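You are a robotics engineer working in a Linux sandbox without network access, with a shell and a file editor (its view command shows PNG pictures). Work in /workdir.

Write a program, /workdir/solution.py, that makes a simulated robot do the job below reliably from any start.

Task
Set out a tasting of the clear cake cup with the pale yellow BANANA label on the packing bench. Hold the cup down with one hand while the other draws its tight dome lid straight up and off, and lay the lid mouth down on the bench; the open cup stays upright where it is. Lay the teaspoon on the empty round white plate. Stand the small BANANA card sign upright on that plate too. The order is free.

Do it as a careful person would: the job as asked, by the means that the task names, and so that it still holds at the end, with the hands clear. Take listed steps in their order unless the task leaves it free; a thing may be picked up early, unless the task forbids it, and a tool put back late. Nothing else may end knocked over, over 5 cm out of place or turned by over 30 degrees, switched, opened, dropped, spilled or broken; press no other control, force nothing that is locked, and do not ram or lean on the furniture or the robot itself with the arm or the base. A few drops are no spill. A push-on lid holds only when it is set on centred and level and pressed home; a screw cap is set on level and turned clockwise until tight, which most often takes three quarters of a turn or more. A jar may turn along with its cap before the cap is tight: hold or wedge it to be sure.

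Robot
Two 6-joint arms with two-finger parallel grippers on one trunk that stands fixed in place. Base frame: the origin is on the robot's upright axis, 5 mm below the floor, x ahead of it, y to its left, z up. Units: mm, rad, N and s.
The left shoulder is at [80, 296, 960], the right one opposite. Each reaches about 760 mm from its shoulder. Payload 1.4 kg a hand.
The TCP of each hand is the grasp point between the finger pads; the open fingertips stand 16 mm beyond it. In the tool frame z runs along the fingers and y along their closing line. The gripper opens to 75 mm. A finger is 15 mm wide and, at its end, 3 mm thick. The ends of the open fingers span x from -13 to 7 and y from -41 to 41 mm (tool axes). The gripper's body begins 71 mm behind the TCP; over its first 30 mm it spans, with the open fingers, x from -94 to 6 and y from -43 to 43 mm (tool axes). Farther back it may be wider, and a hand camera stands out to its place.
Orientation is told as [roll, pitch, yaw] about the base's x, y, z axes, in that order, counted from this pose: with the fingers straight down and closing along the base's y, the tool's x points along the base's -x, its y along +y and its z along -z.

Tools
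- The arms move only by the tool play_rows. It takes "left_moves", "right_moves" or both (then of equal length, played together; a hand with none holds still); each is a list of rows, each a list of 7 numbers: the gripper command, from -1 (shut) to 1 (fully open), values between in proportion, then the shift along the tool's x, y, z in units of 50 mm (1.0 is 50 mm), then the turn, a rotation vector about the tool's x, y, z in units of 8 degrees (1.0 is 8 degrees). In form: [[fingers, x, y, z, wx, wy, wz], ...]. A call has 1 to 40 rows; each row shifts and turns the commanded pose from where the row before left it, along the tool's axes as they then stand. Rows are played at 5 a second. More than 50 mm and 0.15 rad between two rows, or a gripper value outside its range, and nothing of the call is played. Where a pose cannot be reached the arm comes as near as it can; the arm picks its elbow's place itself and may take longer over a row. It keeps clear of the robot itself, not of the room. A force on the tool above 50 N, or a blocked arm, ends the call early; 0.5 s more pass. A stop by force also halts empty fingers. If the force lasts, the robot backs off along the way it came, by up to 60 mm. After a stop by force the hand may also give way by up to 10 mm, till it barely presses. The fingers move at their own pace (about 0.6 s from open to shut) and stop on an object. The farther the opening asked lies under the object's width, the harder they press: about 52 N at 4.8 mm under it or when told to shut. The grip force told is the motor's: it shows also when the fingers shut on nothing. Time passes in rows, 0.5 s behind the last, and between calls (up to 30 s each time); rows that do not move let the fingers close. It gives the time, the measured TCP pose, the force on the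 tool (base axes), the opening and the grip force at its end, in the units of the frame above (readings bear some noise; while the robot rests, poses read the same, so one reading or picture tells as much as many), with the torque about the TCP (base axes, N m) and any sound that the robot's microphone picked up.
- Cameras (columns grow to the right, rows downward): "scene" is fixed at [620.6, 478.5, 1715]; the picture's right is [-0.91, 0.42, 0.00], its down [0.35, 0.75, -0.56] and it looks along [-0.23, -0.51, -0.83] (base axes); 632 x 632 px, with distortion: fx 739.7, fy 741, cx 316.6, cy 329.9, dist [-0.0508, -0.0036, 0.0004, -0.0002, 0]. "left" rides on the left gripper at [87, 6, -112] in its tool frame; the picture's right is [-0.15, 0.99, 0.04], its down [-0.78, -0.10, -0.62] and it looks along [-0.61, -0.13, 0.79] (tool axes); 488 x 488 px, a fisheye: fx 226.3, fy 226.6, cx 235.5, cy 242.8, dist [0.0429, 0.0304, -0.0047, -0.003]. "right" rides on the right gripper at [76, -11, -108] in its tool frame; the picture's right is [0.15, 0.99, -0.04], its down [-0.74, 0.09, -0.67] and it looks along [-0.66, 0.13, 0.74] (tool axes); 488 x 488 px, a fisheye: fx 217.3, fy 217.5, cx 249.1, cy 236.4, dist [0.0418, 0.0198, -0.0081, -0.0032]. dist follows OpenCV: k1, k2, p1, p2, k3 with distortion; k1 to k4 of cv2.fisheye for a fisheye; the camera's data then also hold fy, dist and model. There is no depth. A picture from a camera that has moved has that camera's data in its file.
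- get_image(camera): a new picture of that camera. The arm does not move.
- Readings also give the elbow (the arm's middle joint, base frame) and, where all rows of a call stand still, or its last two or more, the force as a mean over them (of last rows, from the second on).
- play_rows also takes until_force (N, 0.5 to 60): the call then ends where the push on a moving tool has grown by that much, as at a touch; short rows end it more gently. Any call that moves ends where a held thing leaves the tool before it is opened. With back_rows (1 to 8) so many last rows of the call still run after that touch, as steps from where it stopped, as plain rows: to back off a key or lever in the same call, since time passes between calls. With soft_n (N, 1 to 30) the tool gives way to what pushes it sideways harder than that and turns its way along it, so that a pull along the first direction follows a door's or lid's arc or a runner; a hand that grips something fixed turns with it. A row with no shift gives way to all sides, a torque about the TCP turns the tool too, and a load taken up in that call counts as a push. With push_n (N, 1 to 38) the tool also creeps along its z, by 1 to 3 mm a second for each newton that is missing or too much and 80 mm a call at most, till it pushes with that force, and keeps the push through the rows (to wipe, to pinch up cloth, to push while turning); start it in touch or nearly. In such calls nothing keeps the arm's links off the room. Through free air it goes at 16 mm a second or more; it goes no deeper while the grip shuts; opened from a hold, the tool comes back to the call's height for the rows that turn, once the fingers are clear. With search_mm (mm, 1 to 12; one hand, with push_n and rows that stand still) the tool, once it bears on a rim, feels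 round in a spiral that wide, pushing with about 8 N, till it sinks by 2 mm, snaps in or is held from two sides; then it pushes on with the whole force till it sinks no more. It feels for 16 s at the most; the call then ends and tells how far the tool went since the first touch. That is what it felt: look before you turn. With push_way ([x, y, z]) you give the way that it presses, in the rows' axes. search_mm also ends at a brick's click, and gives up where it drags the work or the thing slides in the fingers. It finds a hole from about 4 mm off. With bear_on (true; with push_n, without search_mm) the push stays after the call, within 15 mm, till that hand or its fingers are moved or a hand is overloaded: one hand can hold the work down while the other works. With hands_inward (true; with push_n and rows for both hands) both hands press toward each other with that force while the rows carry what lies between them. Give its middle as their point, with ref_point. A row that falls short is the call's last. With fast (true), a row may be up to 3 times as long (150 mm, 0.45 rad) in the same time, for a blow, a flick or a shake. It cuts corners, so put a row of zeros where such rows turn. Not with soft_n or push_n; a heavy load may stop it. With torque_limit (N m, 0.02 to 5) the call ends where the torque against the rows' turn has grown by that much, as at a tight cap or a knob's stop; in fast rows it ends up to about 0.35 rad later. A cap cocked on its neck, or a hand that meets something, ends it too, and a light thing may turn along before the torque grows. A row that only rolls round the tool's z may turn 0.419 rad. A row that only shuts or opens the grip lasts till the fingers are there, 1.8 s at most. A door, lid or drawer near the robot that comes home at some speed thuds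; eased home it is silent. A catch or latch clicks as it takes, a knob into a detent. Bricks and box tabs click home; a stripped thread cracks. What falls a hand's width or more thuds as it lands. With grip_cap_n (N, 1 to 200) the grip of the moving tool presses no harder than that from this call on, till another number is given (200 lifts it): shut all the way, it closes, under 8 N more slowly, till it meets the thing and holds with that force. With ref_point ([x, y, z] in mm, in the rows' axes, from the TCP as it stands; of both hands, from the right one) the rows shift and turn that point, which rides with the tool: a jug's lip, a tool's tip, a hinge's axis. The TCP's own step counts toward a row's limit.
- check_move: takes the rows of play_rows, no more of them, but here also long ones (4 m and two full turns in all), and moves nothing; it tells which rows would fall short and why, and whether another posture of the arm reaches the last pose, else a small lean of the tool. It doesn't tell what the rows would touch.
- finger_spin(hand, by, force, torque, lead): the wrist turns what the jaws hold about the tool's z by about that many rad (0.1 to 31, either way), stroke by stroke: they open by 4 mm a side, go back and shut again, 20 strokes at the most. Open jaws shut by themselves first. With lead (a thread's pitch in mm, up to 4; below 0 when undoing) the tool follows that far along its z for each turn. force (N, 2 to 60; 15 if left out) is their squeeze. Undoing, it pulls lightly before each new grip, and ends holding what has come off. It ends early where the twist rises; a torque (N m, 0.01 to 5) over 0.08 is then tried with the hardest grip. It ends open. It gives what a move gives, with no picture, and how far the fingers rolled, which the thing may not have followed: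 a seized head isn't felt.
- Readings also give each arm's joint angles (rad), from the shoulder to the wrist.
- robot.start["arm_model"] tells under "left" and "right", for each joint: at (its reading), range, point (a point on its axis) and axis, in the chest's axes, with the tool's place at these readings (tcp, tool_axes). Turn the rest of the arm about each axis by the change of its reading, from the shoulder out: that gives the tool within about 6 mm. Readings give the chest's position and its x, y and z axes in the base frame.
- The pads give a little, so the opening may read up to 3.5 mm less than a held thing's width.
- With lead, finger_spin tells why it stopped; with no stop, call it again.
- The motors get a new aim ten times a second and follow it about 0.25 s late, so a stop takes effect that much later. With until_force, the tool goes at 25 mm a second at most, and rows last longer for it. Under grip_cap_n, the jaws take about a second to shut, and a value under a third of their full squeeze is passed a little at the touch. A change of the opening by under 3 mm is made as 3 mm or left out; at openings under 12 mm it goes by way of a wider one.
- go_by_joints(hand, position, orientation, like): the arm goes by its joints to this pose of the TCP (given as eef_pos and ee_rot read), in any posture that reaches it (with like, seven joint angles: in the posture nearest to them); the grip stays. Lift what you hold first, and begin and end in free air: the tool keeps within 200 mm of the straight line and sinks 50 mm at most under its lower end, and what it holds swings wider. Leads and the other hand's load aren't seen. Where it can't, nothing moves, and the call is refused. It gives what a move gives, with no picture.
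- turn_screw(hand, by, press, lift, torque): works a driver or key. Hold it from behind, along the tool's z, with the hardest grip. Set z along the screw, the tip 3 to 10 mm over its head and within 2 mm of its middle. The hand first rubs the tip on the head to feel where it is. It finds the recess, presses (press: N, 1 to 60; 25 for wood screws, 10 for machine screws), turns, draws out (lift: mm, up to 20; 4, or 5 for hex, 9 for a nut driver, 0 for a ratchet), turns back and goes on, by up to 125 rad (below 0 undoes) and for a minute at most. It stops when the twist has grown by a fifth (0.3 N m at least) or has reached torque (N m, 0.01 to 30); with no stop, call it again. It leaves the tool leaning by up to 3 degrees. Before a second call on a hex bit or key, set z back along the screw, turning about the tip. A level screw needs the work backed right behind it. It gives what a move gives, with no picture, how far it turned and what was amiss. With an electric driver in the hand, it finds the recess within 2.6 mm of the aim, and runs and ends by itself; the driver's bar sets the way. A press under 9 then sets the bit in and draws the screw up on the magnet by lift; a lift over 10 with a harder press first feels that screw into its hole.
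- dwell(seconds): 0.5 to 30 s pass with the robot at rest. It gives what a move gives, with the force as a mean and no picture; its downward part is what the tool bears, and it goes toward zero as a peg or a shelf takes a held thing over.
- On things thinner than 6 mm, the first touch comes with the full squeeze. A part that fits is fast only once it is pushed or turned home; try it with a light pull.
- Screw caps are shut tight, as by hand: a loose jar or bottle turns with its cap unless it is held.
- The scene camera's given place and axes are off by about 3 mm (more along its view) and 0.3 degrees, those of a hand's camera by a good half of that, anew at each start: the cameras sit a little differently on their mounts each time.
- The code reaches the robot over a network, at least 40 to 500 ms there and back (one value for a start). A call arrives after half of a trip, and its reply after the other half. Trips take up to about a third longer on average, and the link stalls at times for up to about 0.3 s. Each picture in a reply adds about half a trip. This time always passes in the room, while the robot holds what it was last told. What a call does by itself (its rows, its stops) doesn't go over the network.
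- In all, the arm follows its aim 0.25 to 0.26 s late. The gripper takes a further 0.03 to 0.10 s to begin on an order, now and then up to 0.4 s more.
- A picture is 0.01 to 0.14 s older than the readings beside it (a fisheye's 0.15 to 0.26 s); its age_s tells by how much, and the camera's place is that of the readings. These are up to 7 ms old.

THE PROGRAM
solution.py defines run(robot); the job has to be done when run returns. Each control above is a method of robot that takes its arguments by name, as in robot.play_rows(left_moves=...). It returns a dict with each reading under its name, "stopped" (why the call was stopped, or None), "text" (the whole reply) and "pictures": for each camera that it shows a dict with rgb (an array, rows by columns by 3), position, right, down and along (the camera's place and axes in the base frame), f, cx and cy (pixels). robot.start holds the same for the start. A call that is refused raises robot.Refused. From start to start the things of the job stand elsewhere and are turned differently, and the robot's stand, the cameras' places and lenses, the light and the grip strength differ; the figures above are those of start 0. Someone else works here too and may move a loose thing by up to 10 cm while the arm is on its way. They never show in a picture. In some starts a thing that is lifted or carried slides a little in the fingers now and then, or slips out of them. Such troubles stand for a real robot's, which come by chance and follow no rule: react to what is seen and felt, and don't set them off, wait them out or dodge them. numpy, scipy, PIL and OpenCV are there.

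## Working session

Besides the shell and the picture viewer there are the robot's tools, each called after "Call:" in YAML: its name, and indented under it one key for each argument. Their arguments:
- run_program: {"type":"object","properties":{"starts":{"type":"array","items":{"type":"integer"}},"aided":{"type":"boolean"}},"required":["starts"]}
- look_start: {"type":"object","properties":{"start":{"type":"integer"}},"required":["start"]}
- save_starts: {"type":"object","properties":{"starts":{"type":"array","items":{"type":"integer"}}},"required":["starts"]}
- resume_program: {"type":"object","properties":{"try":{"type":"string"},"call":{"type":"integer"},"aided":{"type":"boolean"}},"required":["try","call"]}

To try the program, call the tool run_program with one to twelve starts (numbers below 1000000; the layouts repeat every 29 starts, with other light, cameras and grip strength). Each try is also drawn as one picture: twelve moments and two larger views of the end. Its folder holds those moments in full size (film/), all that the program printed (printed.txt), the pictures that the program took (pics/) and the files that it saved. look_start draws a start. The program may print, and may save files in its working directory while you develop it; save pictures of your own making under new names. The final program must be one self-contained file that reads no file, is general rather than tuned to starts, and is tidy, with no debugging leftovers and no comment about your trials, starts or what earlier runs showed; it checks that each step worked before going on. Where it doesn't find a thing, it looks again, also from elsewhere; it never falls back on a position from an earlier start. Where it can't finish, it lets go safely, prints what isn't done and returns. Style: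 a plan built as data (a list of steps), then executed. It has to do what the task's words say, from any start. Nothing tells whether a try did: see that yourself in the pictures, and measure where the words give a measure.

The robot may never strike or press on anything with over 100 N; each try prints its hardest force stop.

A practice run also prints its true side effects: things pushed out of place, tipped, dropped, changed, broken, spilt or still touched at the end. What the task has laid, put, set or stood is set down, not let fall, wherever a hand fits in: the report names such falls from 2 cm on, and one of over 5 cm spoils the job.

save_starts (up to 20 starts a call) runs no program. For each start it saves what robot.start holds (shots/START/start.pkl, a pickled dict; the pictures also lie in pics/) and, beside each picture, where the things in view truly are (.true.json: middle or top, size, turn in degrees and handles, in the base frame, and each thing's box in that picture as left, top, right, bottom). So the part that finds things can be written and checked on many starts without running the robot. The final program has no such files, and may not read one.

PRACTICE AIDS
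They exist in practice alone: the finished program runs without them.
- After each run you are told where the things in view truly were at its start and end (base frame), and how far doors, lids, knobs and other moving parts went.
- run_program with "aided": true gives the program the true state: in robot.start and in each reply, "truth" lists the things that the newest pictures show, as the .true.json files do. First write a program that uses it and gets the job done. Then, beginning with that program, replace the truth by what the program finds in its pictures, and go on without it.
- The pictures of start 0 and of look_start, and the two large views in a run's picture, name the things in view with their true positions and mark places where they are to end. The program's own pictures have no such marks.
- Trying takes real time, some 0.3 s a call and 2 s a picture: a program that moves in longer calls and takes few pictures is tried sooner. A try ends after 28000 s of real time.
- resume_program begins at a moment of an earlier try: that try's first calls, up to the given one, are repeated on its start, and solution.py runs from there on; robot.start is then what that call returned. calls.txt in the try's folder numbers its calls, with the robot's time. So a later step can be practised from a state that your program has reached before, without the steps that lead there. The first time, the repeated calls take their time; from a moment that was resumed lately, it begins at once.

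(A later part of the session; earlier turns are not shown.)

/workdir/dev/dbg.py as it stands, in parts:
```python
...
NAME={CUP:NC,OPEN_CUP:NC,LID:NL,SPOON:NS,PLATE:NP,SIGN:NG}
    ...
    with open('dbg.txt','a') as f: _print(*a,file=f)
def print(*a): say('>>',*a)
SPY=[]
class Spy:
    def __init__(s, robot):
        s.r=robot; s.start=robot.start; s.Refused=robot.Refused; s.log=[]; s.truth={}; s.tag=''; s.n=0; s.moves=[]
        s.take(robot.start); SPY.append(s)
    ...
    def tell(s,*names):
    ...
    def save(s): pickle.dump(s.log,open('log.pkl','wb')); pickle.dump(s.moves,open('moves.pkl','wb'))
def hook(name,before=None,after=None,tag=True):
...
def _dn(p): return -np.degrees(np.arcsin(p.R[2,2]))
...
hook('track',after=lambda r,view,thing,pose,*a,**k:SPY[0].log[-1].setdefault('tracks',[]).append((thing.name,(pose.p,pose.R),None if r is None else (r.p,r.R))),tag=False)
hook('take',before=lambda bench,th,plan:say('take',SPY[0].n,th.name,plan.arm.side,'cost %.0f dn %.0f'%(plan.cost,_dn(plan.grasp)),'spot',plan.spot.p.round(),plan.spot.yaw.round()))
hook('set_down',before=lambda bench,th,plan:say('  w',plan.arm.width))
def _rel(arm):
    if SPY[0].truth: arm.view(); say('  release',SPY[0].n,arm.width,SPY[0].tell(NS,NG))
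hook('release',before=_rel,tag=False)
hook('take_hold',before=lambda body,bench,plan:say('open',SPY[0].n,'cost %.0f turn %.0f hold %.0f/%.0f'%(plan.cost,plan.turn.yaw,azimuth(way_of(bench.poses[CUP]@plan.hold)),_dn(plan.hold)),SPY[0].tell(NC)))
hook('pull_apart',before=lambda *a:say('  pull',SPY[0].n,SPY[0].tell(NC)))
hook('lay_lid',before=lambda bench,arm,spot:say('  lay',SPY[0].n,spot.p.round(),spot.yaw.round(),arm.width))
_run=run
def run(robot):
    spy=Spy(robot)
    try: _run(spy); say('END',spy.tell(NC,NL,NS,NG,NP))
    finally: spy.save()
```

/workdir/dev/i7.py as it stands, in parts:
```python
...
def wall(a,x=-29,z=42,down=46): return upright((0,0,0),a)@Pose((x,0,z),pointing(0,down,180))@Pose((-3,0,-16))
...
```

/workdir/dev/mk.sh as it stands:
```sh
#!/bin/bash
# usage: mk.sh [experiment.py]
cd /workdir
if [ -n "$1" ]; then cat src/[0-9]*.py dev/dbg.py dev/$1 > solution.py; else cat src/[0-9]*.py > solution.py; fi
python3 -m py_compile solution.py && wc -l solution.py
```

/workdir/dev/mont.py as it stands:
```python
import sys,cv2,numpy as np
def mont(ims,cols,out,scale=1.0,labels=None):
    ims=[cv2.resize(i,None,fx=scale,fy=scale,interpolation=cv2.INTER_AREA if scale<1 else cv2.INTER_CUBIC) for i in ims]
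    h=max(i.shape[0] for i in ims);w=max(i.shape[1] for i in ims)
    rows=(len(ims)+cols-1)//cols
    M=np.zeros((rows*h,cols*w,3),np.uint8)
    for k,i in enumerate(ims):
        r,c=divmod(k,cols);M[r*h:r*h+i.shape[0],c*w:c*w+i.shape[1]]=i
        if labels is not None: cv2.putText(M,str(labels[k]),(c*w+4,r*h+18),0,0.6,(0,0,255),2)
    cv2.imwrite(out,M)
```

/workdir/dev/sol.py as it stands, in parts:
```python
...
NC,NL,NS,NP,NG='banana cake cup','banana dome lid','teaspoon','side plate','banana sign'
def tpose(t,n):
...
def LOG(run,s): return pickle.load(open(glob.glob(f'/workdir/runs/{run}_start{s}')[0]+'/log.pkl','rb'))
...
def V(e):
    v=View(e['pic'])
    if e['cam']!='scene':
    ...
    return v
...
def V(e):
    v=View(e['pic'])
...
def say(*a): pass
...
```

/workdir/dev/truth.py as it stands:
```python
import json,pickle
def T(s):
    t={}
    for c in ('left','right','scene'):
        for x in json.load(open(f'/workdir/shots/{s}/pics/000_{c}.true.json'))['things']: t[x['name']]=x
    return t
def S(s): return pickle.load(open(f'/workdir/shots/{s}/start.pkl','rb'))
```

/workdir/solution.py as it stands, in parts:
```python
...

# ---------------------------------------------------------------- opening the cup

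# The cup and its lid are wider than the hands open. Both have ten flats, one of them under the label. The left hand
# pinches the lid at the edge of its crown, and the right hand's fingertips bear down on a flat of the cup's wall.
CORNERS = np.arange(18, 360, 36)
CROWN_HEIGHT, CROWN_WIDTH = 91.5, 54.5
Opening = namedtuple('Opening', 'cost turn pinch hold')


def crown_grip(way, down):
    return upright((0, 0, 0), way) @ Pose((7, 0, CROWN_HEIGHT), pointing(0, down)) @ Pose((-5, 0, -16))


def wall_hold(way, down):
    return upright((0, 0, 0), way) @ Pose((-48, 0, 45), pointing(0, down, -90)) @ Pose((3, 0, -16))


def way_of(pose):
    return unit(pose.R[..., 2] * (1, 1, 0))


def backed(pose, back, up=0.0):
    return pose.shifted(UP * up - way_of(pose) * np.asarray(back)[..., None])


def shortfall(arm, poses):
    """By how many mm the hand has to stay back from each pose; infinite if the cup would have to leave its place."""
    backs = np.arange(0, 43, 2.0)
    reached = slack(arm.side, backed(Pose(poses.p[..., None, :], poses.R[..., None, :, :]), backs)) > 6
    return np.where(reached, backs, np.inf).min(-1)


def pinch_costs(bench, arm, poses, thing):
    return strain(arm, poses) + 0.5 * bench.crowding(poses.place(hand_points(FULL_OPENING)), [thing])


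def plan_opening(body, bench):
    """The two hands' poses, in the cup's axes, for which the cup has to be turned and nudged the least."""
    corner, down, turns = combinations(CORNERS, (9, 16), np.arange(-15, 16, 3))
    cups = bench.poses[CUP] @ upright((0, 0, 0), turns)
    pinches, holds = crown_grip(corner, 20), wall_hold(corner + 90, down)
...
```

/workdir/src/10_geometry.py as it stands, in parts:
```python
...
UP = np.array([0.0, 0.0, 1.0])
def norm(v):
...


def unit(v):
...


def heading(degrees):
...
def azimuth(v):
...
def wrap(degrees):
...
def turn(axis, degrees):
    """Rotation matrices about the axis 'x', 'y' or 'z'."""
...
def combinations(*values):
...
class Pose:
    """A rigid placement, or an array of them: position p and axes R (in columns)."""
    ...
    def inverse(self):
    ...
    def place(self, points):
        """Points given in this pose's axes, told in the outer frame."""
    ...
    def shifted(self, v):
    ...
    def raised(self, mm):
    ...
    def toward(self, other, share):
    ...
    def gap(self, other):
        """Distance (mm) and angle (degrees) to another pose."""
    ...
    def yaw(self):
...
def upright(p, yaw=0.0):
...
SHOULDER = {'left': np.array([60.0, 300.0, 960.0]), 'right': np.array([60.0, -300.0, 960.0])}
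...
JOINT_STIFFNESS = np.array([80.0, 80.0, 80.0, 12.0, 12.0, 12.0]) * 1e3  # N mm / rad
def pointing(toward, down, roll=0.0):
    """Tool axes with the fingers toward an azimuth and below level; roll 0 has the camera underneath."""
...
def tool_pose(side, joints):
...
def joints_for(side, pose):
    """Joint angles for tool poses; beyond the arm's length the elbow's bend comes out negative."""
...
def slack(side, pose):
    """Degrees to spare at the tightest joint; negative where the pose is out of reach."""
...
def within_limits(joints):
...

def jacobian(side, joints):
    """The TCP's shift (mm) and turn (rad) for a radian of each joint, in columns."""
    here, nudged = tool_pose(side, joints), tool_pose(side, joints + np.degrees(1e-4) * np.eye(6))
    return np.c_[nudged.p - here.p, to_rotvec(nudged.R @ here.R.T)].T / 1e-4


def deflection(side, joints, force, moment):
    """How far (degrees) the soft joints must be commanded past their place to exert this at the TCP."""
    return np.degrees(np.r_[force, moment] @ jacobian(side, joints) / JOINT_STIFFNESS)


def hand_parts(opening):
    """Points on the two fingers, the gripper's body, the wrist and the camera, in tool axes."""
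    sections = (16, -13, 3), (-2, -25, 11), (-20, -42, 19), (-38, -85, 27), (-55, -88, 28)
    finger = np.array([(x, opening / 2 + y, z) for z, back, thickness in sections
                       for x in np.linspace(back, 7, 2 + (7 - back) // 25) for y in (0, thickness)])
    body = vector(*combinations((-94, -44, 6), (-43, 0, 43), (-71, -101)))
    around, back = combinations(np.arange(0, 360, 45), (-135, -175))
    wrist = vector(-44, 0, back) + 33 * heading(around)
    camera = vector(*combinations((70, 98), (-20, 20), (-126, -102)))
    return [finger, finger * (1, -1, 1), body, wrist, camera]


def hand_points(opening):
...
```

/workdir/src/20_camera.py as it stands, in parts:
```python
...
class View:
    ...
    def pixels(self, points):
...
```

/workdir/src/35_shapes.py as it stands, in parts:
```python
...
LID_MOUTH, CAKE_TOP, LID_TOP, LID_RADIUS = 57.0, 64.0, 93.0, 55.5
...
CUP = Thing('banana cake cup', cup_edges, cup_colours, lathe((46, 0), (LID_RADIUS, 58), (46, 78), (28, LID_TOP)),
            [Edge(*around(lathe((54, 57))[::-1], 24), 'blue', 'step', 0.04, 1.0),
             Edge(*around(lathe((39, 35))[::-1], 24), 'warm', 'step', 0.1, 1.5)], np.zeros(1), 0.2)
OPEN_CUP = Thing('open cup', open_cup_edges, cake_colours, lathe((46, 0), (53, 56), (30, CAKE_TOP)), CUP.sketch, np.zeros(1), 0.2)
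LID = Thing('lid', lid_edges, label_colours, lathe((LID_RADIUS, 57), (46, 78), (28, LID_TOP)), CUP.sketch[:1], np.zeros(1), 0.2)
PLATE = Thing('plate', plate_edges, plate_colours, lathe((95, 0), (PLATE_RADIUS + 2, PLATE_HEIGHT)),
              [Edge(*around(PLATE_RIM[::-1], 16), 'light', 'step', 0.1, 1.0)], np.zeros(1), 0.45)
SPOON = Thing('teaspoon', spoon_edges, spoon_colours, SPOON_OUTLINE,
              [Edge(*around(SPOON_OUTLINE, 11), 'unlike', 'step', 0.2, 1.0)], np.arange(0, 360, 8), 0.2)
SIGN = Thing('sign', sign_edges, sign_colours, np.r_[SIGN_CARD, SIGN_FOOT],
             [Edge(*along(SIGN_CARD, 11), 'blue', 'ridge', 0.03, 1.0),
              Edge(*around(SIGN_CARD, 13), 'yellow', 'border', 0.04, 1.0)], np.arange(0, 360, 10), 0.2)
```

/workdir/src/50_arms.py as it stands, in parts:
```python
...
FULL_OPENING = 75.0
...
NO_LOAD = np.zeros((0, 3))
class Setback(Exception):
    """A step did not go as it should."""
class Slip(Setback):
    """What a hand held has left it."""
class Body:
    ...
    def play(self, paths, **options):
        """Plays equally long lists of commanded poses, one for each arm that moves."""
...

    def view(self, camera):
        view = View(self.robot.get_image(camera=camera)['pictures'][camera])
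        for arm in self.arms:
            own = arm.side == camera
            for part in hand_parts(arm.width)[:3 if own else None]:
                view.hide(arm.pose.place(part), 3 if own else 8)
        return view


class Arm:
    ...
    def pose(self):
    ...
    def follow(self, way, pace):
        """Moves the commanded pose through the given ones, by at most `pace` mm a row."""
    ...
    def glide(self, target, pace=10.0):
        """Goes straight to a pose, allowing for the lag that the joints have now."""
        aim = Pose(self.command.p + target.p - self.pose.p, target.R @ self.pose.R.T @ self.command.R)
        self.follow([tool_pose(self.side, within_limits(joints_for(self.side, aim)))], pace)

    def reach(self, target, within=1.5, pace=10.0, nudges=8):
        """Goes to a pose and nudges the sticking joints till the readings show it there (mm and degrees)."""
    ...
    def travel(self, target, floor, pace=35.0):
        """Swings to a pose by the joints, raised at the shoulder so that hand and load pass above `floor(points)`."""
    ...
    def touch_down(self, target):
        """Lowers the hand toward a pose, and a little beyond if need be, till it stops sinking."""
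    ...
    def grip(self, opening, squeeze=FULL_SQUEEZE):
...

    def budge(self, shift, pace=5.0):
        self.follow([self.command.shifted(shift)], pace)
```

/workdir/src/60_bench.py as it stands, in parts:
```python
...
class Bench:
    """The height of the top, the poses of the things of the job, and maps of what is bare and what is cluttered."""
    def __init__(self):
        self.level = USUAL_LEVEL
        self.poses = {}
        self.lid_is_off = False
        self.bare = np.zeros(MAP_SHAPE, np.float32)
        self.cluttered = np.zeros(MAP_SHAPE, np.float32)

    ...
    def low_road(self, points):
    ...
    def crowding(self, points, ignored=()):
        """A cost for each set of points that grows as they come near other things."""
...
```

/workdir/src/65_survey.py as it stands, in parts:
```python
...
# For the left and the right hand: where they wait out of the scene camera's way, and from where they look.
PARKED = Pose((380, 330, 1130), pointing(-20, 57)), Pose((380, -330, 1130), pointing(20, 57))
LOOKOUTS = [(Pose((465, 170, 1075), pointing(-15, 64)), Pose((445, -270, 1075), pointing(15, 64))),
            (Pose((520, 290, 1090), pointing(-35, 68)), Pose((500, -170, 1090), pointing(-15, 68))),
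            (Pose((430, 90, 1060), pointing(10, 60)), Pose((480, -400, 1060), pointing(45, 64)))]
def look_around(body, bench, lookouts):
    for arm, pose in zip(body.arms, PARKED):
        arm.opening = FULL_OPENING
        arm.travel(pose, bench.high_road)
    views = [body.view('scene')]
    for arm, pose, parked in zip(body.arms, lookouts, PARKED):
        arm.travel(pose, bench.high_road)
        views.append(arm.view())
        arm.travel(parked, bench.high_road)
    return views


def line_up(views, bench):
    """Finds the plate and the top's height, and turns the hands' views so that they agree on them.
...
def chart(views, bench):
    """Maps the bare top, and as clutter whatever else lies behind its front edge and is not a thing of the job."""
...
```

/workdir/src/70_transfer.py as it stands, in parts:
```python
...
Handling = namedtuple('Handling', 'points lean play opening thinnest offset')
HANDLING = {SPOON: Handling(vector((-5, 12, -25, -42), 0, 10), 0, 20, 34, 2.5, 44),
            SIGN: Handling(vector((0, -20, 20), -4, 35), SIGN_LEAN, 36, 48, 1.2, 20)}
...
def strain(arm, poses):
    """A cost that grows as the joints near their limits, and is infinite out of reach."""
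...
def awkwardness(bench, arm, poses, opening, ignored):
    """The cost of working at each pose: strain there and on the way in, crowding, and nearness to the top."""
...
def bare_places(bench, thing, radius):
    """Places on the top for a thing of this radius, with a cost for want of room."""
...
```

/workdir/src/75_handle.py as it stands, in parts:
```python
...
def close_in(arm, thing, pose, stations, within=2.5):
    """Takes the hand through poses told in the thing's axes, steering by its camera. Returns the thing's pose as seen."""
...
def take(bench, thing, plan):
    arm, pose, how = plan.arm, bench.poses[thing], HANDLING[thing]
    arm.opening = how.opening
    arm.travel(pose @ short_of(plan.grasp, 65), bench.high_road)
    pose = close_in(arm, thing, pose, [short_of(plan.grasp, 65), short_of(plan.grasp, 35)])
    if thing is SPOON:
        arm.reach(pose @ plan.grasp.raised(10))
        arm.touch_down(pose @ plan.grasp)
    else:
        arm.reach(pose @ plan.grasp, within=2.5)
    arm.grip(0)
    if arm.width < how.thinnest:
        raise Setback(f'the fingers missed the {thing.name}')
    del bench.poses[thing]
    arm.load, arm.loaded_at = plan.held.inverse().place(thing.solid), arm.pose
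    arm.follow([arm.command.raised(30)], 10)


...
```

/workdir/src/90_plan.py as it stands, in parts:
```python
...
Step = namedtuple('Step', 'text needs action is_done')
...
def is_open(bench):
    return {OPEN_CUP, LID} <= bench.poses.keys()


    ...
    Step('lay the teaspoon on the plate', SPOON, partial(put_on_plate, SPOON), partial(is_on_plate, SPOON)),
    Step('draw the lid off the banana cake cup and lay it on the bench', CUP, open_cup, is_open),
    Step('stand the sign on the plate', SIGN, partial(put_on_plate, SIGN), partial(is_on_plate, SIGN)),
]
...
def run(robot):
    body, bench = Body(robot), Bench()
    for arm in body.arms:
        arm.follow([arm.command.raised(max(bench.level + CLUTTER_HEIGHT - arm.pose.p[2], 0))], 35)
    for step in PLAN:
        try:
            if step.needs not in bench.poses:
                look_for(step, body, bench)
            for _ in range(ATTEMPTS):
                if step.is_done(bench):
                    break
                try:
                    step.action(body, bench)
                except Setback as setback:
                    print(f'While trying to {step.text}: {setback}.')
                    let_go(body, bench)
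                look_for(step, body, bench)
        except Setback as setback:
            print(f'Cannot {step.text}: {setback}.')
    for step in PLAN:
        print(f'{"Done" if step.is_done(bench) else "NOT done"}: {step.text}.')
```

```bash
cd /workdir; cp src/80_lid.py dev/old_80_lid_s2.txt; cat > src/80_lid.py <<'E'


# ---------------------------------------------------------------- planning how to open the cup

# The cup and its lid are wider than the hands open. Both have ten flats, one of them under the label. One hand pinches
# the lid at the edge of its crown while the other holds the cup's wall. A cup that is just beyond the right arm, or
# turned the wrong way, is first nudged to the pose `cup`.
Opening = namedtuple('Opening', 'cost cup holder hold puller pinch')
CORNERS = np.arange(18, 360, 36)
CROWN_HEIGHT, CROWN_WIDTH = 91.5, 54.5
LONGEST_NUDGE = 40


def crown_grip(way, down):
    return upright((0, 0, 0), way) @ Pose((7, 0, CROWN_HEIGHT), pointing(0, down)) @ Pose((-5, 0, -16))


def way_of(pose):
    return unit(pose.R[..., 2] * (1, 1, 0))


def backed(pose, back, up=0.0):
    return pose.shifted(UP * up - way_of(pose) * back)


def hand_costs(bench, costs, poses):
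    """Adds the cost of crowding to those of the poses that can be reached."""
    reached = np.isfinite(costs)
    costs[reached] += 0.5 * bench.crowding(poses[reached].place(hand_points(FULL_OPENING)), [CUP, OPEN_CUP, LID])
    return costs


def pinch_costs(bench, arm, poses):
    return hand_costs(bench, strain(arm, backed(poses, -3, 10)), poses)


def hold_costs(bench, arm, poses):
    spare = slack(arm.side, poses)
    return hand_costs(bench, np.where(spare > -4, 4 * np.maximum(7 - spare, 0), np.inf), poses)


def corner_holds(body, bench, cups):
    """The left hand grips the wall across a corner."""
    corner, off, down, lean, low = combinations(CORNERS, (-5, 0, 5), (42, 46, 52), (-7, 0, 7), (0, 5, 10))
    axes = turn('x', lean) @ pointing(0, down, 180)
    holds = upright((0, 0, 0), corner + off) @ Pose((-29, 0, 42), axes) @ Pose((-3, 0, -16))
    pinches = crown_grip(corner + 108, 19 - low)
    costs = hold_costs(bench, body.left, cups @ holds) + pinch_costs(bench, body.right, cups @ pinches)
    costs += np.abs(lean) + 2 * np.abs(off) + np.abs(down - 46) / 2 + low / 2
    return costs, body.left, holds, body.right, pinches


def fingertip_holds(body, bench, cups):
    """The stretched right arm's shut fingertips bear on a flat: a weaker hold, but one that reaches farther."""
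    corner, down = combinations(CORNERS, (4, 9))
    holds = upright((0, 0, 0), corner + 90) @ Pose((-48, 0, 45), pointing(0, down, -90)) @ Pose((3, 0, -16))
    pinches = crown_grip(corner, 20)
    costs = hold_costs(bench, body.right, cups @ holds) + pinch_costs(bench, body.left, cups @ pinches)
    costs += 70 + down + np.abs(joints_for('right', cups @ holds)[..., 4] - 7) / 2
    return costs, body.right, holds, body.left, pinches


def plan_opening(body, bench):
    """The easiest way to open the cup; `hold` and `pinch` are told in the cup's axes."""
    cup = bench.poses[CUP]
    slide, turns = combinations(np.arange(0, LONGEST_NUDGE - bench.cup_nudged + 1, 4), np.arange(-18, 19, 3))
    cups = upright(cup.p + slide[:, None] * heading(azimuth(SHOULDER['right'] - cup.p)), cup.yaw + turns)
    nudging = slide ** 2 / 25 + np.abs(turns) / 4 + 14 * (slide + np.abs(turns) > 0)
    options = []
    for scheme in (corner_holds, fingertip_holds):
        costs, holder, holds, puller, pinches = scheme(body, bench, cups[:, None])
        costs += nudging[:, None]
        k, best = np.unravel_index(np.argmin(costs), costs.shape)
        options.append(Opening(costs[k, best], cups[k], holder, holds[best], puller, pinches[best]))
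    plan = min(options, key=lambda option: option.cost)
    if np.isinf(plan.cost):
        raise Setback('the two hands cannot both reach the cup')
    return plan
E
sed -i 's/        self.lid_is_off = False/        self.lid_is_off = False\n        self.cup_nudged = 0.0/' src/60_bench.py
cat > dev/j1.py <<'E'
import sys; sys.path.insert(0,'dev')
from sol import *
from types import SimpleNamespace as N
b=N(left=N(side='left'),right=N(side='right'))
dn=lambda p:-np.degrees(np.arcsin(p.R[2,2]))
for s in sorted(range(29),key=lambda s:norm((tpose(TR(s),NC).p-SHOULDER['right'])[:2])):
    t=TR(s); bench=Bench(); bench.level=tpose(t,NP).p[2]; c=tpose(t,NC); bench.poses={CUP:c,PLATE:tpose(t,NP)}
    t0=time.time(); plan=plan_opening(b,bench); t0=time.time()-t0; h=plan.cup@plan.hold; p=plan.cup@plan.pinch
    print(s,'d%.0f'%norm((c.p-SHOULDER['right'])[:2]),plan.holder.side[0],'%.0f'%plan.cost,'s%.0f t%.0f'%(norm(plan.cup.p-c.p),wrap(plan.cup.yaw-c.yaw)),'h%.0f/%.0f p%.0f/%.0f'%(azimuth(way_of(h)),dn(h),azimuth(way_of(p)),dn(p)),'sl%.0f,%.0f'%(slack(plan.holder.side,h),slack(plan.puller.side,p)))
print(t0)
E
mv src/90_plan.py src/x90_plan.py; python3 dev/j1.py; mv src/x90_plan.py src/90_plan.py
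```

```text
7 d634 l 0 s0 t0 h-79/46 p29/19 sl18,56
22 d637 l 0 s0 t0 h-78/46 p30/19 sl15,56
27 d641 l 7 s0 t0 h-87/46 p14/19 sl14,45
10 d649 l 0 s0 t0 h-81/46 p27/19 sl21,51
21 d650 l 0 s0 t0 h-84/46 p24/19 sl19,47
28 d666 l 0 s0 t0 h-77/46 p31/19 sl10,48
17 d682 l 10 s0 t0 h-85/46 p16/14 sl8,27
8 d693 l 0 s0 t0 h-73/46 p35/19 sl20,30
0 d694 l 0 s0 t0 h-61/46 p47/19 sl7,33
11 d701 l 10 s0 t0 h-80/46 p21/14 sl13,27
5 d712 l 12 s0 t0 h-67/46 p46/14 sl10,33
2 d725 l 18 s0 t0 h-80/46 p21/9 sl7,19
4 d726 l 9 s0 t0 h-79/46 p29/9 sl8,20
12 d727 l 6 s0 t0 h-80/46 p28/9 sl7,24
26 d737 l 12 s0 t0 h-74/46 p34/9 sl16,19
23 d740 l 5 s0 t0 h-54/46 p54/9 sl9,24
19 d748 l 27 s8 t-15 h-68/46 p40/9 sl10,23
24 d752 l 25 s8 t0 h-70/46 p38/9 sl14,21
15 d755 l 33 s16 t3 h-64/46 p44/9 sl15,22
6 d758 l 34 s16 t3 h-66/46 p42/9 sl12,21
13 d760 l 35 s16 t12 h-63/46 p45/9 sl14,21
18 d766 l 48 s24 t6 h-61/46 p47/9 sl10,20
1 d770 l 55 s24 t-18 h-58/46 p50/9 sl10,18
3 d785 r 81 s0 t0 h50/4 p-40/20 sl28,33
20 d797 r 74 s0 t0 h59/4 p-31/20 sl27,44
25 d806 r 82 s0 t0 h39/4 p-51/20 sl28,34
16 d839 r 93 s4 t15 h53/4 p-37/20 sl12,42
9 d839 r 93 s4 t-15 h56/4 p-34/20 sl12,43
14 d861 r 113 s24 t3 h57/4 p-33/20 sl10,42
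0.3740203380584717
```

```bash
cd /workdir; python3 - <<'E'
import re
p='src/80_lid.py'; s=open(p).read()
s=s.replace("""# turned the wrong way, is first nudged to the pose `cup`.
Opening = namedtuple('Opening', 'cost cup holder hold puller pinch')""","""# turned the wrong way, first gets a nudge. The nudge, the hold and the pinch are poses in the cup's axes.
Opening = namedtuple('Opening', 'cost nudge holder hold puller pinch')""")
s=s.replace("costs += 70 + down","costs += 85 + down")
a=s.index('def plan_opening')
s=s[:a]+'''def plan_opening(body, bench, place):
    """The easiest way to open the cup, if it stands at this place."""
    cup = Pose(place, bench.poses[CUP].R)
    slide, turns = combinations(np.arange(0, LONGEST_NUDGE - bench.cup_nudged + 1, 4), np.arange(-18, 19, 3))
    cups = upright(place + slide[:, None] * heading(azimuth(SHOULDER['right'] - place)), cup.yaw + turns)
    nudging = slide ** 2 / 25 + np.abs(turns) / 4 + 14 * (slide + np.abs(turns) > 0)
    options = []
    for scheme in (corner_holds, fingertip_holds):
        costs, holder, holds, puller, pinches = scheme(body, bench, cups[:, None])
        costs += nudging[:, None]
        k, best = np.unravel_index(np.argmin(costs), costs.shape)
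        options.append(Opening(costs[k, best], cup.inverse() @ cups[k], holder, holds[best], puller, pinches[best]))
    plan = min(options, key=lambda option: option.cost)
    if np.isinf(plan.cost):
        raise Setback('the two hands cannot both reach the cup')
    return plan


def spot_for_lid(bench, arm, near):
    """The lid's pose on a bare place, turned the way that the hand should come."""
    places, costs = bare_places(bench, LID, LID_RADIUS)
    ways = azimuth(places - SHOULDER[arm.side])[:, None] + np.arange(-45, 46, 15)
    spots = upright(places[:, None] - UP * LID_MOUTH, ways)
    costs = (costs + norm(places - near) / 6)[:, None] + awkwardness(bench, arm, spots @ LAYING, FULL_OPENING, [LID])
    if not np.isfinite(costs).any():
        raise Setback('there is no bare place for the lid within reach')
    return spots[np.unravel_index(np.argmin(costs), costs.shape)]
'''
s=s.replace('''def way_of(pose):''','''LAYING = crown_grip(0, 31)


def way_of(pose):''')
open(p,'w').write(s)
open('src/85_open.py','w').write('''

# ---------------------------------------------------------------- opening the cup

LEANS = (3, 5.5, 8, 11)


def approach(bench, arm, thing, grasp):
    """Brings the hand to where a grasp on the cup or the lid begins. Returns the pose as this hand sees it."""
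    station = backed(grasp, 45, 35)
    arm.travel(bench.poses[thing] @ station, bench.low_road)
    return close_in(arm, thing, bench.poses[thing], [station])


def holds_lid(arm):
    return arm.width > CROWN_WIDTH - 2.5


def pinch_crown(bench, arm, thing, pinch):
    """The fingers start low on the dome and ride up to the crown's edge. Returns the pose as this hand sees it."""
    arm.opening = FULL_OPENING
    pose = approach(bench, arm, thing, pinch)
    for depth in (5, 7.5, 3.5):
        pose = close_in(arm, thing, pose, [backed(pinch, 5, 9)])
        arm.reach(pose @ pinch.raised(-depth), within=1.2, nudges=5)
        say('  at', arm.side, (pose @ pinch).inverse().place(arm.pose.p), slack(arm.side, pose @ pinch).round())
        arm.grip(CROWN_WIDTH - 5, 3)
        arm.budge(-8 * UP)
        arm.grip(CROWN_WIDTH - 8)
        if holds_lid(arm):
            return pose
        arm.grip(FULL_OPENING)
    raise Setback('the fingers find no hold on the lid')


def leave_lid(arm):
    arm.load = NO_LOAD
    arm.grip(FULL_OPENING)
    arm.follow([arm.command.raised(30), backed(arm.command, 40, 75)], 10)


def easiest_pinch(bench, arm, poses):
    """A grip on the crown that suits the arm with the lid at all of these poses."""
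    corner, down = combinations(CORNERS, (20, 27, 34))
    pinches = crown_grip(corner, down)
    costs = sum(pinch_costs(bench, arm, pose @ pinches) for pose in poses) + down
    if np.isinf(costs.min()):
        raise Setback('the lid is out of reach')
    return pinches[np.argmin(costs)]


def nudge_cup(bench, arm, nudge):
    """Slides and turns the shut cup by its lid."""
    cup = bench.poses[CUP]
    seen = pinch_crown(bench, arm, CUP, easiest_pinch(bench, arm, [cup, cup @ nudge]))
    bench.poses[CUP], bench.cup_nudged = cup @ nudge, bench.cup_nudged + norm(nudge.p)
    arm.budge(6 * UP)
    arm.reach(Pose(seen.p, cup.R) @ nudge @ Pose(seen.p, cup.R).inverse() @ arm.pose, within=2, pace=4, nudges=4)
    leave_lid(arm)


def pull_apart(body, plan, lean):
    """Holds the cup down and draws the lid up ever harder, till it pops or the hold slips.

    The hands lean on each other by so many newtons for friction. The joints are soft, so forces are made by aiming
    past the hands' places; the holding hand gives way, lest it spring forward and fling the cup.
    """
    holder, puller = plan.holder, plan.puller
    at_rest = {arm: arm.command for arm in body.arms}
    ahead, across = way_of(holder.pose), np.cross(way_of(puller.pose), UP)
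    lever = holder.pose.place((0, 0, 16)) - puller.pose.place((5, 0, 10))

    def exert(pull, rows):
        leaning = ahead * (lean + pull * (holder.opening == 0))
        drawing = pull * UP - leaning
        aims = {puller: straining(puller.side, at_rest[puller], drawing, np.cross(lever, drawing)),
                holder: straining(holder.side, at_rest[holder], leaning - 0.7 * pull * UP, np.zeros(3))}
        give = across * (across @ (at_rest[holder].p - aims[holder].p))
        body.sweep({arm: aim.shifted(give) for arm, aim in aims.items()}, rows)
        return puller.pose.p[2] - holder.pose.p[2]

    p0, h0 = puller.pose.p, holder.pose.p
    with suppress(Setback):
        exert(0, 6)
        if holder.opening:
            holder.grip(62, 2 + lean)
        apart, slipped = exert(0, 2), 0
        for pull in np.arange(0.5, 30, 0.5):
            if pull % 3 == 0.5 or slipped > 5 or body.sounds: say('   ', lean, pull - .5, 'sl %.1f' % slipped, 'P', np.int32(puller.pose.p - p0), 'H', np.int32(holder.pose.p - h0), holder.width, puller.width, body.sounds)
            if 'pop' in body.sounds or slipped > 5:
                break
            before, apart = apart, exert(pull, 2)
            slipped += max(apart - before - 0.8, 0)
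    if 'pop' in body.sounds:
        at_rest[puller] = at_rest[puller].raised(55)
    with suppress(Slip):
        body.sweep(at_rest, 12)
    if holder.opening:
        holder.grip(FULL_OPENING)


def draw_lid(body, bench, plan):
    holder, puller = plan.holder, plan.puller
    holder.opening = FULL_OPENING if holder is body.left else 0
    cup = approach(bench, holder, CUP, plan.hold)
    pinch_crown(bench, puller, CUP, plan.pinch)
    cup, lid_on = close_in(holder, CUP, cup, [backed(plan.hold, 45, 35)]), puller.pose
    for lean in LEANS:
        cup = close_in(holder, CUP, cup, [backed(plan.hold, 20, 2)], within=1.5)
        holder.reach(cup @ backed(plan.hold, -2), within=1.2, nudges=4)
        pull_apart(body, plan, lean)
        if 'pop' in body.sounds or not holds_lid(puller):
            break
    if 'pop' not in body.sounds:
        raise Setback('the lid did not come off')
    bench.lid_is_off = True
    bench.poses[LID] = bench.poses[OPEN_CUP] = bench.poses.pop(CUP)
    puller.load, puller.loaded_at = plan.pinch.inverse().place(LID.solid[::6]), lid_on
    holder.follow([backed(holder.command, 35, 15), backed(holder.command, 70, 70)], 12)
    holder.travel(PARKED[holder.side], bench.low_road)


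def lay_lid(bench, arm, spot):
    """The lid's far edge lands first; under a light grip it then swings level."""
    if not holds_lid(arm):
        arm.load = NO_LOAD
        raise Slip('the lid has slipped out of the fingers')
    final = spot @ LAYING
    arm.travel(final.raised(45), lambda points: bench.low_road(points) - 12, pace=15)
    arm.reach(final.raised(35), within=4, nudges=3)
    arm.touch_down(final)
    arm.grip(CROWN_WIDTH - 8, 6)
    arm.budge(-6 * UP)
    arm.budge(14 * UP)
    bench.poses[LID] = spot
    leave_lid(arm)


def open_cup(body, bench):
    """The right arm's reach is tight, so the plan goes by where its own camera sees the cup."""
    plan = plan_opening(body, bench, bench.poses[CUP].p)
    seen = approach(bench, body.right, CUP, plan.pinch if plan.puller is body.right else plan.hold)
    plan = plan_opening(body, bench, seen.p)
    if max(plan.nudge.gap(Pose())) > 1:
        body.right.travel(PARKED['right'], bench.low_road)
        nudge_cup(bench, body.left, plan.nudge)
    spot = spot_for_lid(bench, plan.puller, seen.p)
    draw_lid(body, bench, plan)
    lay_lid(bench, plan.puller, spot)
''')
p='src/10_geometry.py'; s=open(p).read()
a=s.index('def deflection'); b=s.index('def hand_parts')
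s=s[:a]+'''def straining(side, pose, force, moment):
    """The aim with which the soft joints, at rest in a pose, exert this force and moment at the TCP."""
    joints = joints_for(side, pose)
    twist = np.degrees(np.r_[force, moment] @ jacobian(side, joints) / JOINT_STIFFNESS)
    return tool_pose(side, within_limits(joints + twist))


'''+s[b:]
s=s.replace('''def jacobian(''','''def reachable(side, pose):
    return tool_pose(side, within_limits(joints_for(side, pose)))


def jacobian(''')
open(p,'w').write(s)
p='src/50_arms.py'; s=open(p).read()
s=s.replace("self.follow([tool_pose(self.side, within_limits(joints_for(self.side, aim)))], pace)","self.follow([reachable(self.side, aim)], pace)")
s=s.replace('''    def view(self, camera):''','''    def sweep(self, aims, rows):
        """Moves the arms' commanded poses together."""
        self.play({arm: [arm.command.toward(reachable(arm.side, aim), (k + 1) / rows) for k in range(rows)]
                   for arm, aim in aims.items()})

    def view(self, camera):''')
open(p,'w').write(s)
p='src/65_survey.py'; s=open(p).read()
s=s.replace("PARKED = Pose((380, 330, 1130), pointing(-20, 57)), Pose((380, -330, 1130), pointing(20, 57))","PARKED = {'left': Pose((380, 330, 1130), pointing(-20, 57)), 'right': Pose((380, -330, 1130), pointing(20, 57))}")
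s=s.replace("""    for arm, pose in zip(body.arms, PARKED):
        arm.opening = FULL_OPENING
        arm.travel(pose, bench.high_road)""","""    for arm in body.arms:
        arm.opening = FULL_OPENING
        arm.travel(PARKED[arm.side], bench.high_road)""")
s=s.replace("for arm, pose, parked in zip(body.arms, lookouts, PARKED):","for arm, pose in zip(body.arms, lookouts):").replace("arm.travel(parked, bench","arm.travel(PARKED[arm.side], bench")
open(p,'w').write(s)
E
cat > dev/n2.py <<'E'
import os; os.environ['OMP_NUM_THREADS']=os.environ['OPENBLAS_NUM_THREADS']='1'
exec(open('/workdir/dev/sol.py').read())
ims=[]
for s in (6,10):
    L=[e for e in LOG('040',s) if e['tag']=='survey'][:3]
    for e in L:
        v=V(e); im=v.rgb[...,::-1].copy()
        for n,th in((NG,SIGN),(NS,SPOON)):
            c=v.pixels(tpose(L[2]['truth'],n).p+UP*15); cv2.circle(im,tuple(int(x) for x in c),45,(0,0,255),1)
        ims.append(cv2.resize(im,(560,560)))
mont(ims,3,'/workdir/dev/z.png',1)
E
python3 dev/n2.py
```

```text
(no output)
```

View /workdir/dev/z.png

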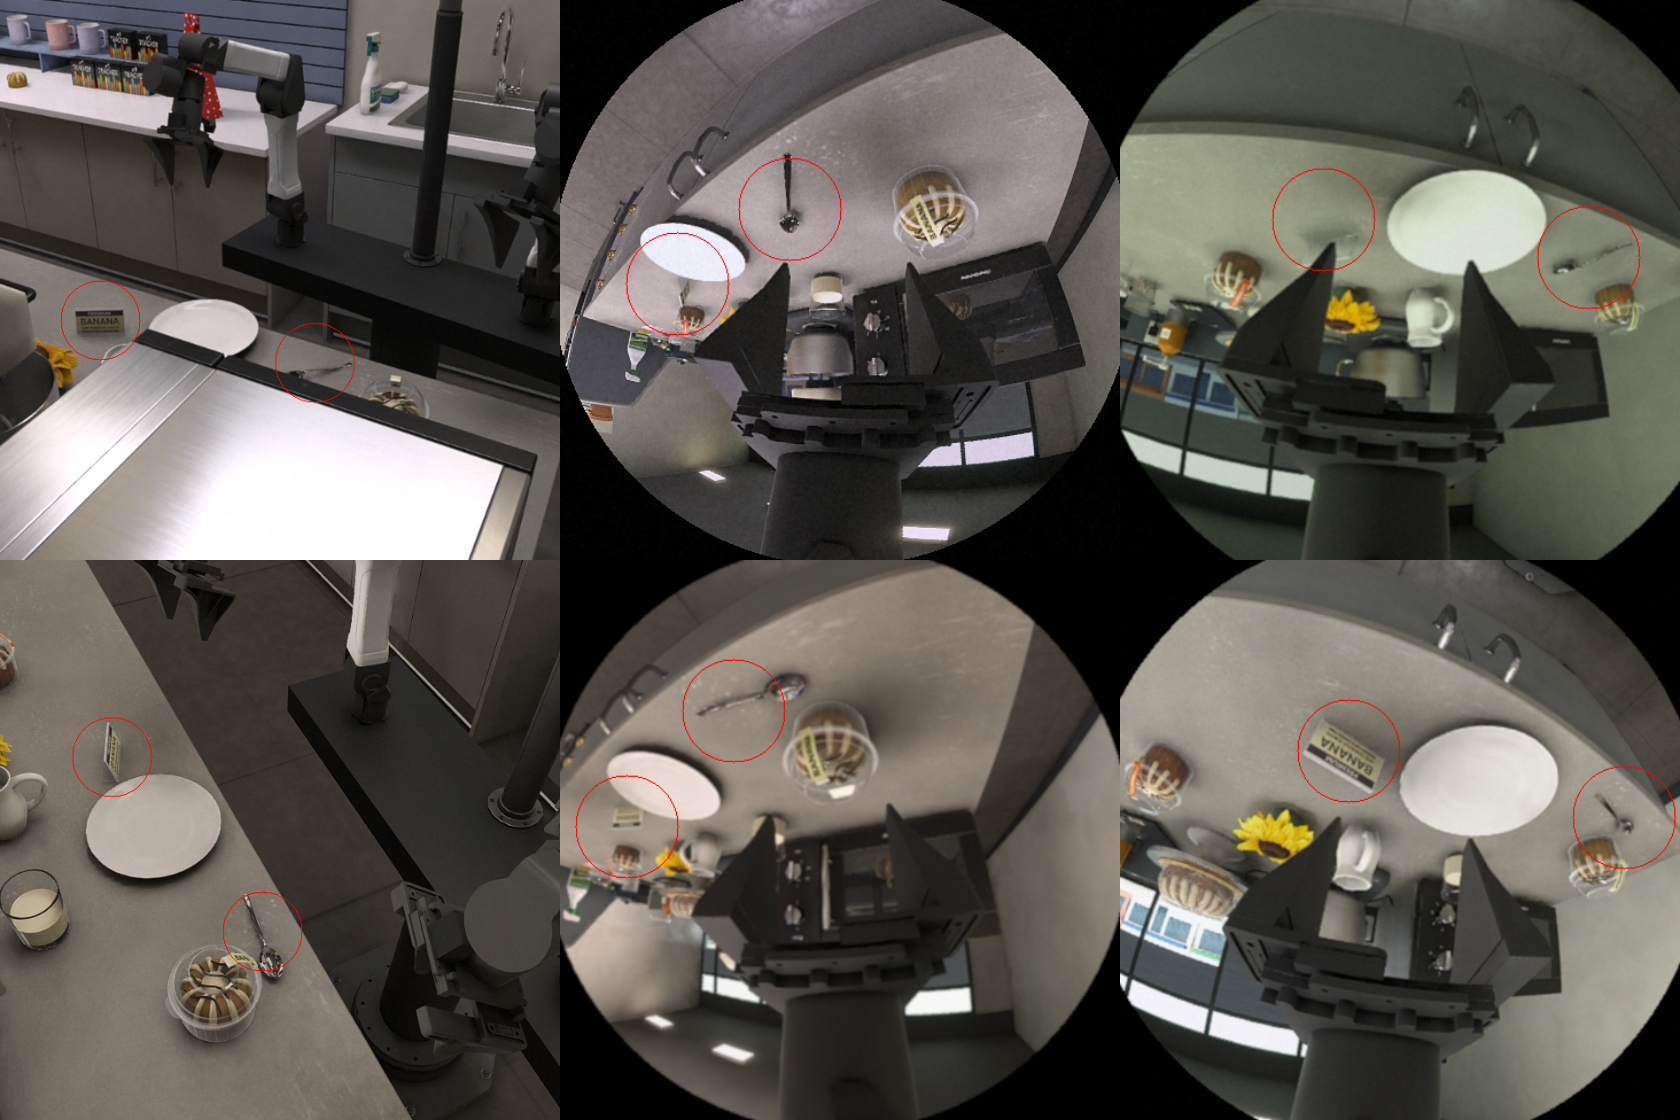

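```bash
cd /workdir; python3 - <<'E'
def sub(p,a,b):
    s=open(p).read(); assert a in s,(p,a); open(p,'w').write(s.replace(a,b))
sub('src/50_arms.py','''    def budge(''','''    def carry(self, thing, held):
        self.load, self.loaded_at = held.inverse().place(thing.solid[::1 + len(thing.solid) // 40]), self.pose

    def budge(''')
sub('src/75_handle.py',"arm.load, arm.loaded_at = plan.held.inverse().place(thing.solid), arm.pose","arm.carry(thing, plan.held)")
sub('src/85_open.py',"""    cup, lid_on = close_in(holder, CUP, cup, [backed(plan.hold, 45, 35)]), puller.pose
""","""    cup = close_in(holder, CUP, cup, [backed(plan.hold, 45, 35)])
    puller.carry(LID, plan.pinch)
""")
sub('src/85_open.py',"""    if 'pop' not in body.sounds:
        raise Setback('the lid did not""","""    if 'pop' not in body.sounds:
        puller.load = NO_LOAD
        raise Setback('the lid did not""")
sub('src/85_open.py',"    puller.load, puller.loaded_at = plan.pinch.inverse().place(LID.solid[::6]), lid_on\n","")
open('src/85_open.py','a').write('''

def move_lid(body, bench):
    """Takes a lid that has fallen back onto the cup to the bench."""
    arm, lid = body.left, bench.poses[LID]
    spot, pinch = spot_for_lid(bench, arm, lid.p), easiest_pinch(bench, arm, [lid])
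    pinch_crown(bench, arm, LID, pinch)
    arm.carry(LID, pinch)
    arm.budge(55 * UP)
    lay_lid(bench, arm, spot)
''')
sub('src/70_transfer.py',"0, 20, 34, 2.5, 44","0, 20, 34, 1.2, 44")
sub('src/90_plan.py',"""    return {OPEN_CUP, LID} <= bench.poses.keys()
""","""    return bench.lid_is_off and OPEN_CUP in bench.poses


def lid_is_laid(bench):
    return LID in bench.poses and bench.poses[LID].p[2] < bench.level - LID_MOUTH / 2
""")
sub('src/90_plan.py',"""    Step('draw the lid off the banana cake cup and lay it on the bench', CUP, open_cup, is_open),
""","""    Step('draw the lid off the banana cake cup', CUP, open_cup, is_open),
    Step('lay the lid mouth down on the bench', LID, move_lid, lid_is_laid),
""")
s=open('dev/dbg.py').read(); a=s.index("hook('take_hold'"); b=s.index("_run=run")
s=s[:a]+'''def _open(body,bench,plan):
    SPY[0].c0=SPY[0].pose(NC) if SPY[0].truth else None
    say('open',SPY[0].n,plan.holder.side,'cost %.0f s%.0f t%.0f hold %.0f/%.0f pinch dn %.0f'%(plan.cost,norm(plan.nudge.p),plan.nudge.yaw,azimuth(way_of(bench.poses[CUP]@plan.hold)),_dn(plan.hold),_dn(plan.pinch)),SPY[0].tell(NC))
hook('draw_lid',before=_open)
hook('open_cup'); hook('move_lid'); hook('approach')
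hook('nudge_cup',before=lambda *a:say('nudge',SPY[0].n,SPY[0].tell(NC)),after=lambda r,b,arm,n:SPY[0].truth and arm.view())
hook('pull_apart',before=lambda *a:say('  pull',SPY[0].n,SPY[0].tell(NC)),after=lambda r,body,plan,l:SPY[0].truth and (plan.holder.view(),say('  after',SPY[0].tell(NC))))
hook('lay_lid',before=lambda bench,arm,spot:say('  lay',SPY[0].n,spot.p.round(),spot.yaw.round(),arm.width))
'''+s[b:]
s=s.replace("def print(*a): say('>>',*a)","""SETBACKS=[3]
class Enough(BaseException): pass
def print(*a):
    if not a[0].startswith('Done'): say('>>',*a)
    SETBACKS[0]-=a[0].startswith('While')
    if not SETBACKS[0]: raise Enough""")
s=s.replace("    finally: spy.save()","    except Enough: say('ENOUGH')\n    finally: spy.save()")
s=s.replace("""    if SPY[0].truth: arm.view(); say('  release',SPY[0].n,arm.width,SPY[0].tell(NS,NG))""","""    if SPY[0].truth: arm.view(); say('  release',SPY[0].n,arm.width,SPY[0].tell(SPY[0].th))""")
s=s.replace("hook('take',before=lambda bench,th,plan:say(","hook('take',before=lambda bench,th,plan:setattr(SPY[0],'th',NAME[th]) or say(").replace("s.n=0; s.moves=[]","s.n=0; s.moves=[]; s.th=NS")
open('dev/dbg.py','w').write(s)
open('dev/true_survey.py','w').write('''
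_rng=np.random.default_rng(1)
def survey(body,bench,lookouts):
    s=SPY[0]; s.tag='survey'; first=PLATE not in bench.poses
    if first:
        s.tag='extra'
        for l in LOOKOUTS[1:]: look_around(body,bench,l)
    s.tag='survey'; views=look_around(body,bench,lookouts)
    bench.level=s.pose(NP).p[2]; good=line_up(views,bench); bench.level=s.pose(NP).p[2]
    bench.poses={th:s.pose(NAME[th])@upright(_rng.normal(0,4,3),_rng.normal(0,3)) for th in (PLATE,SPOON,SIGN,*((OPEN_CUP,LID) if bench.lid_is_off else (CUP,)))}
    chart(good,bench)
''')
E
bash dev/mk.sh true_survey.py
```

```text
1546 solution.py
```

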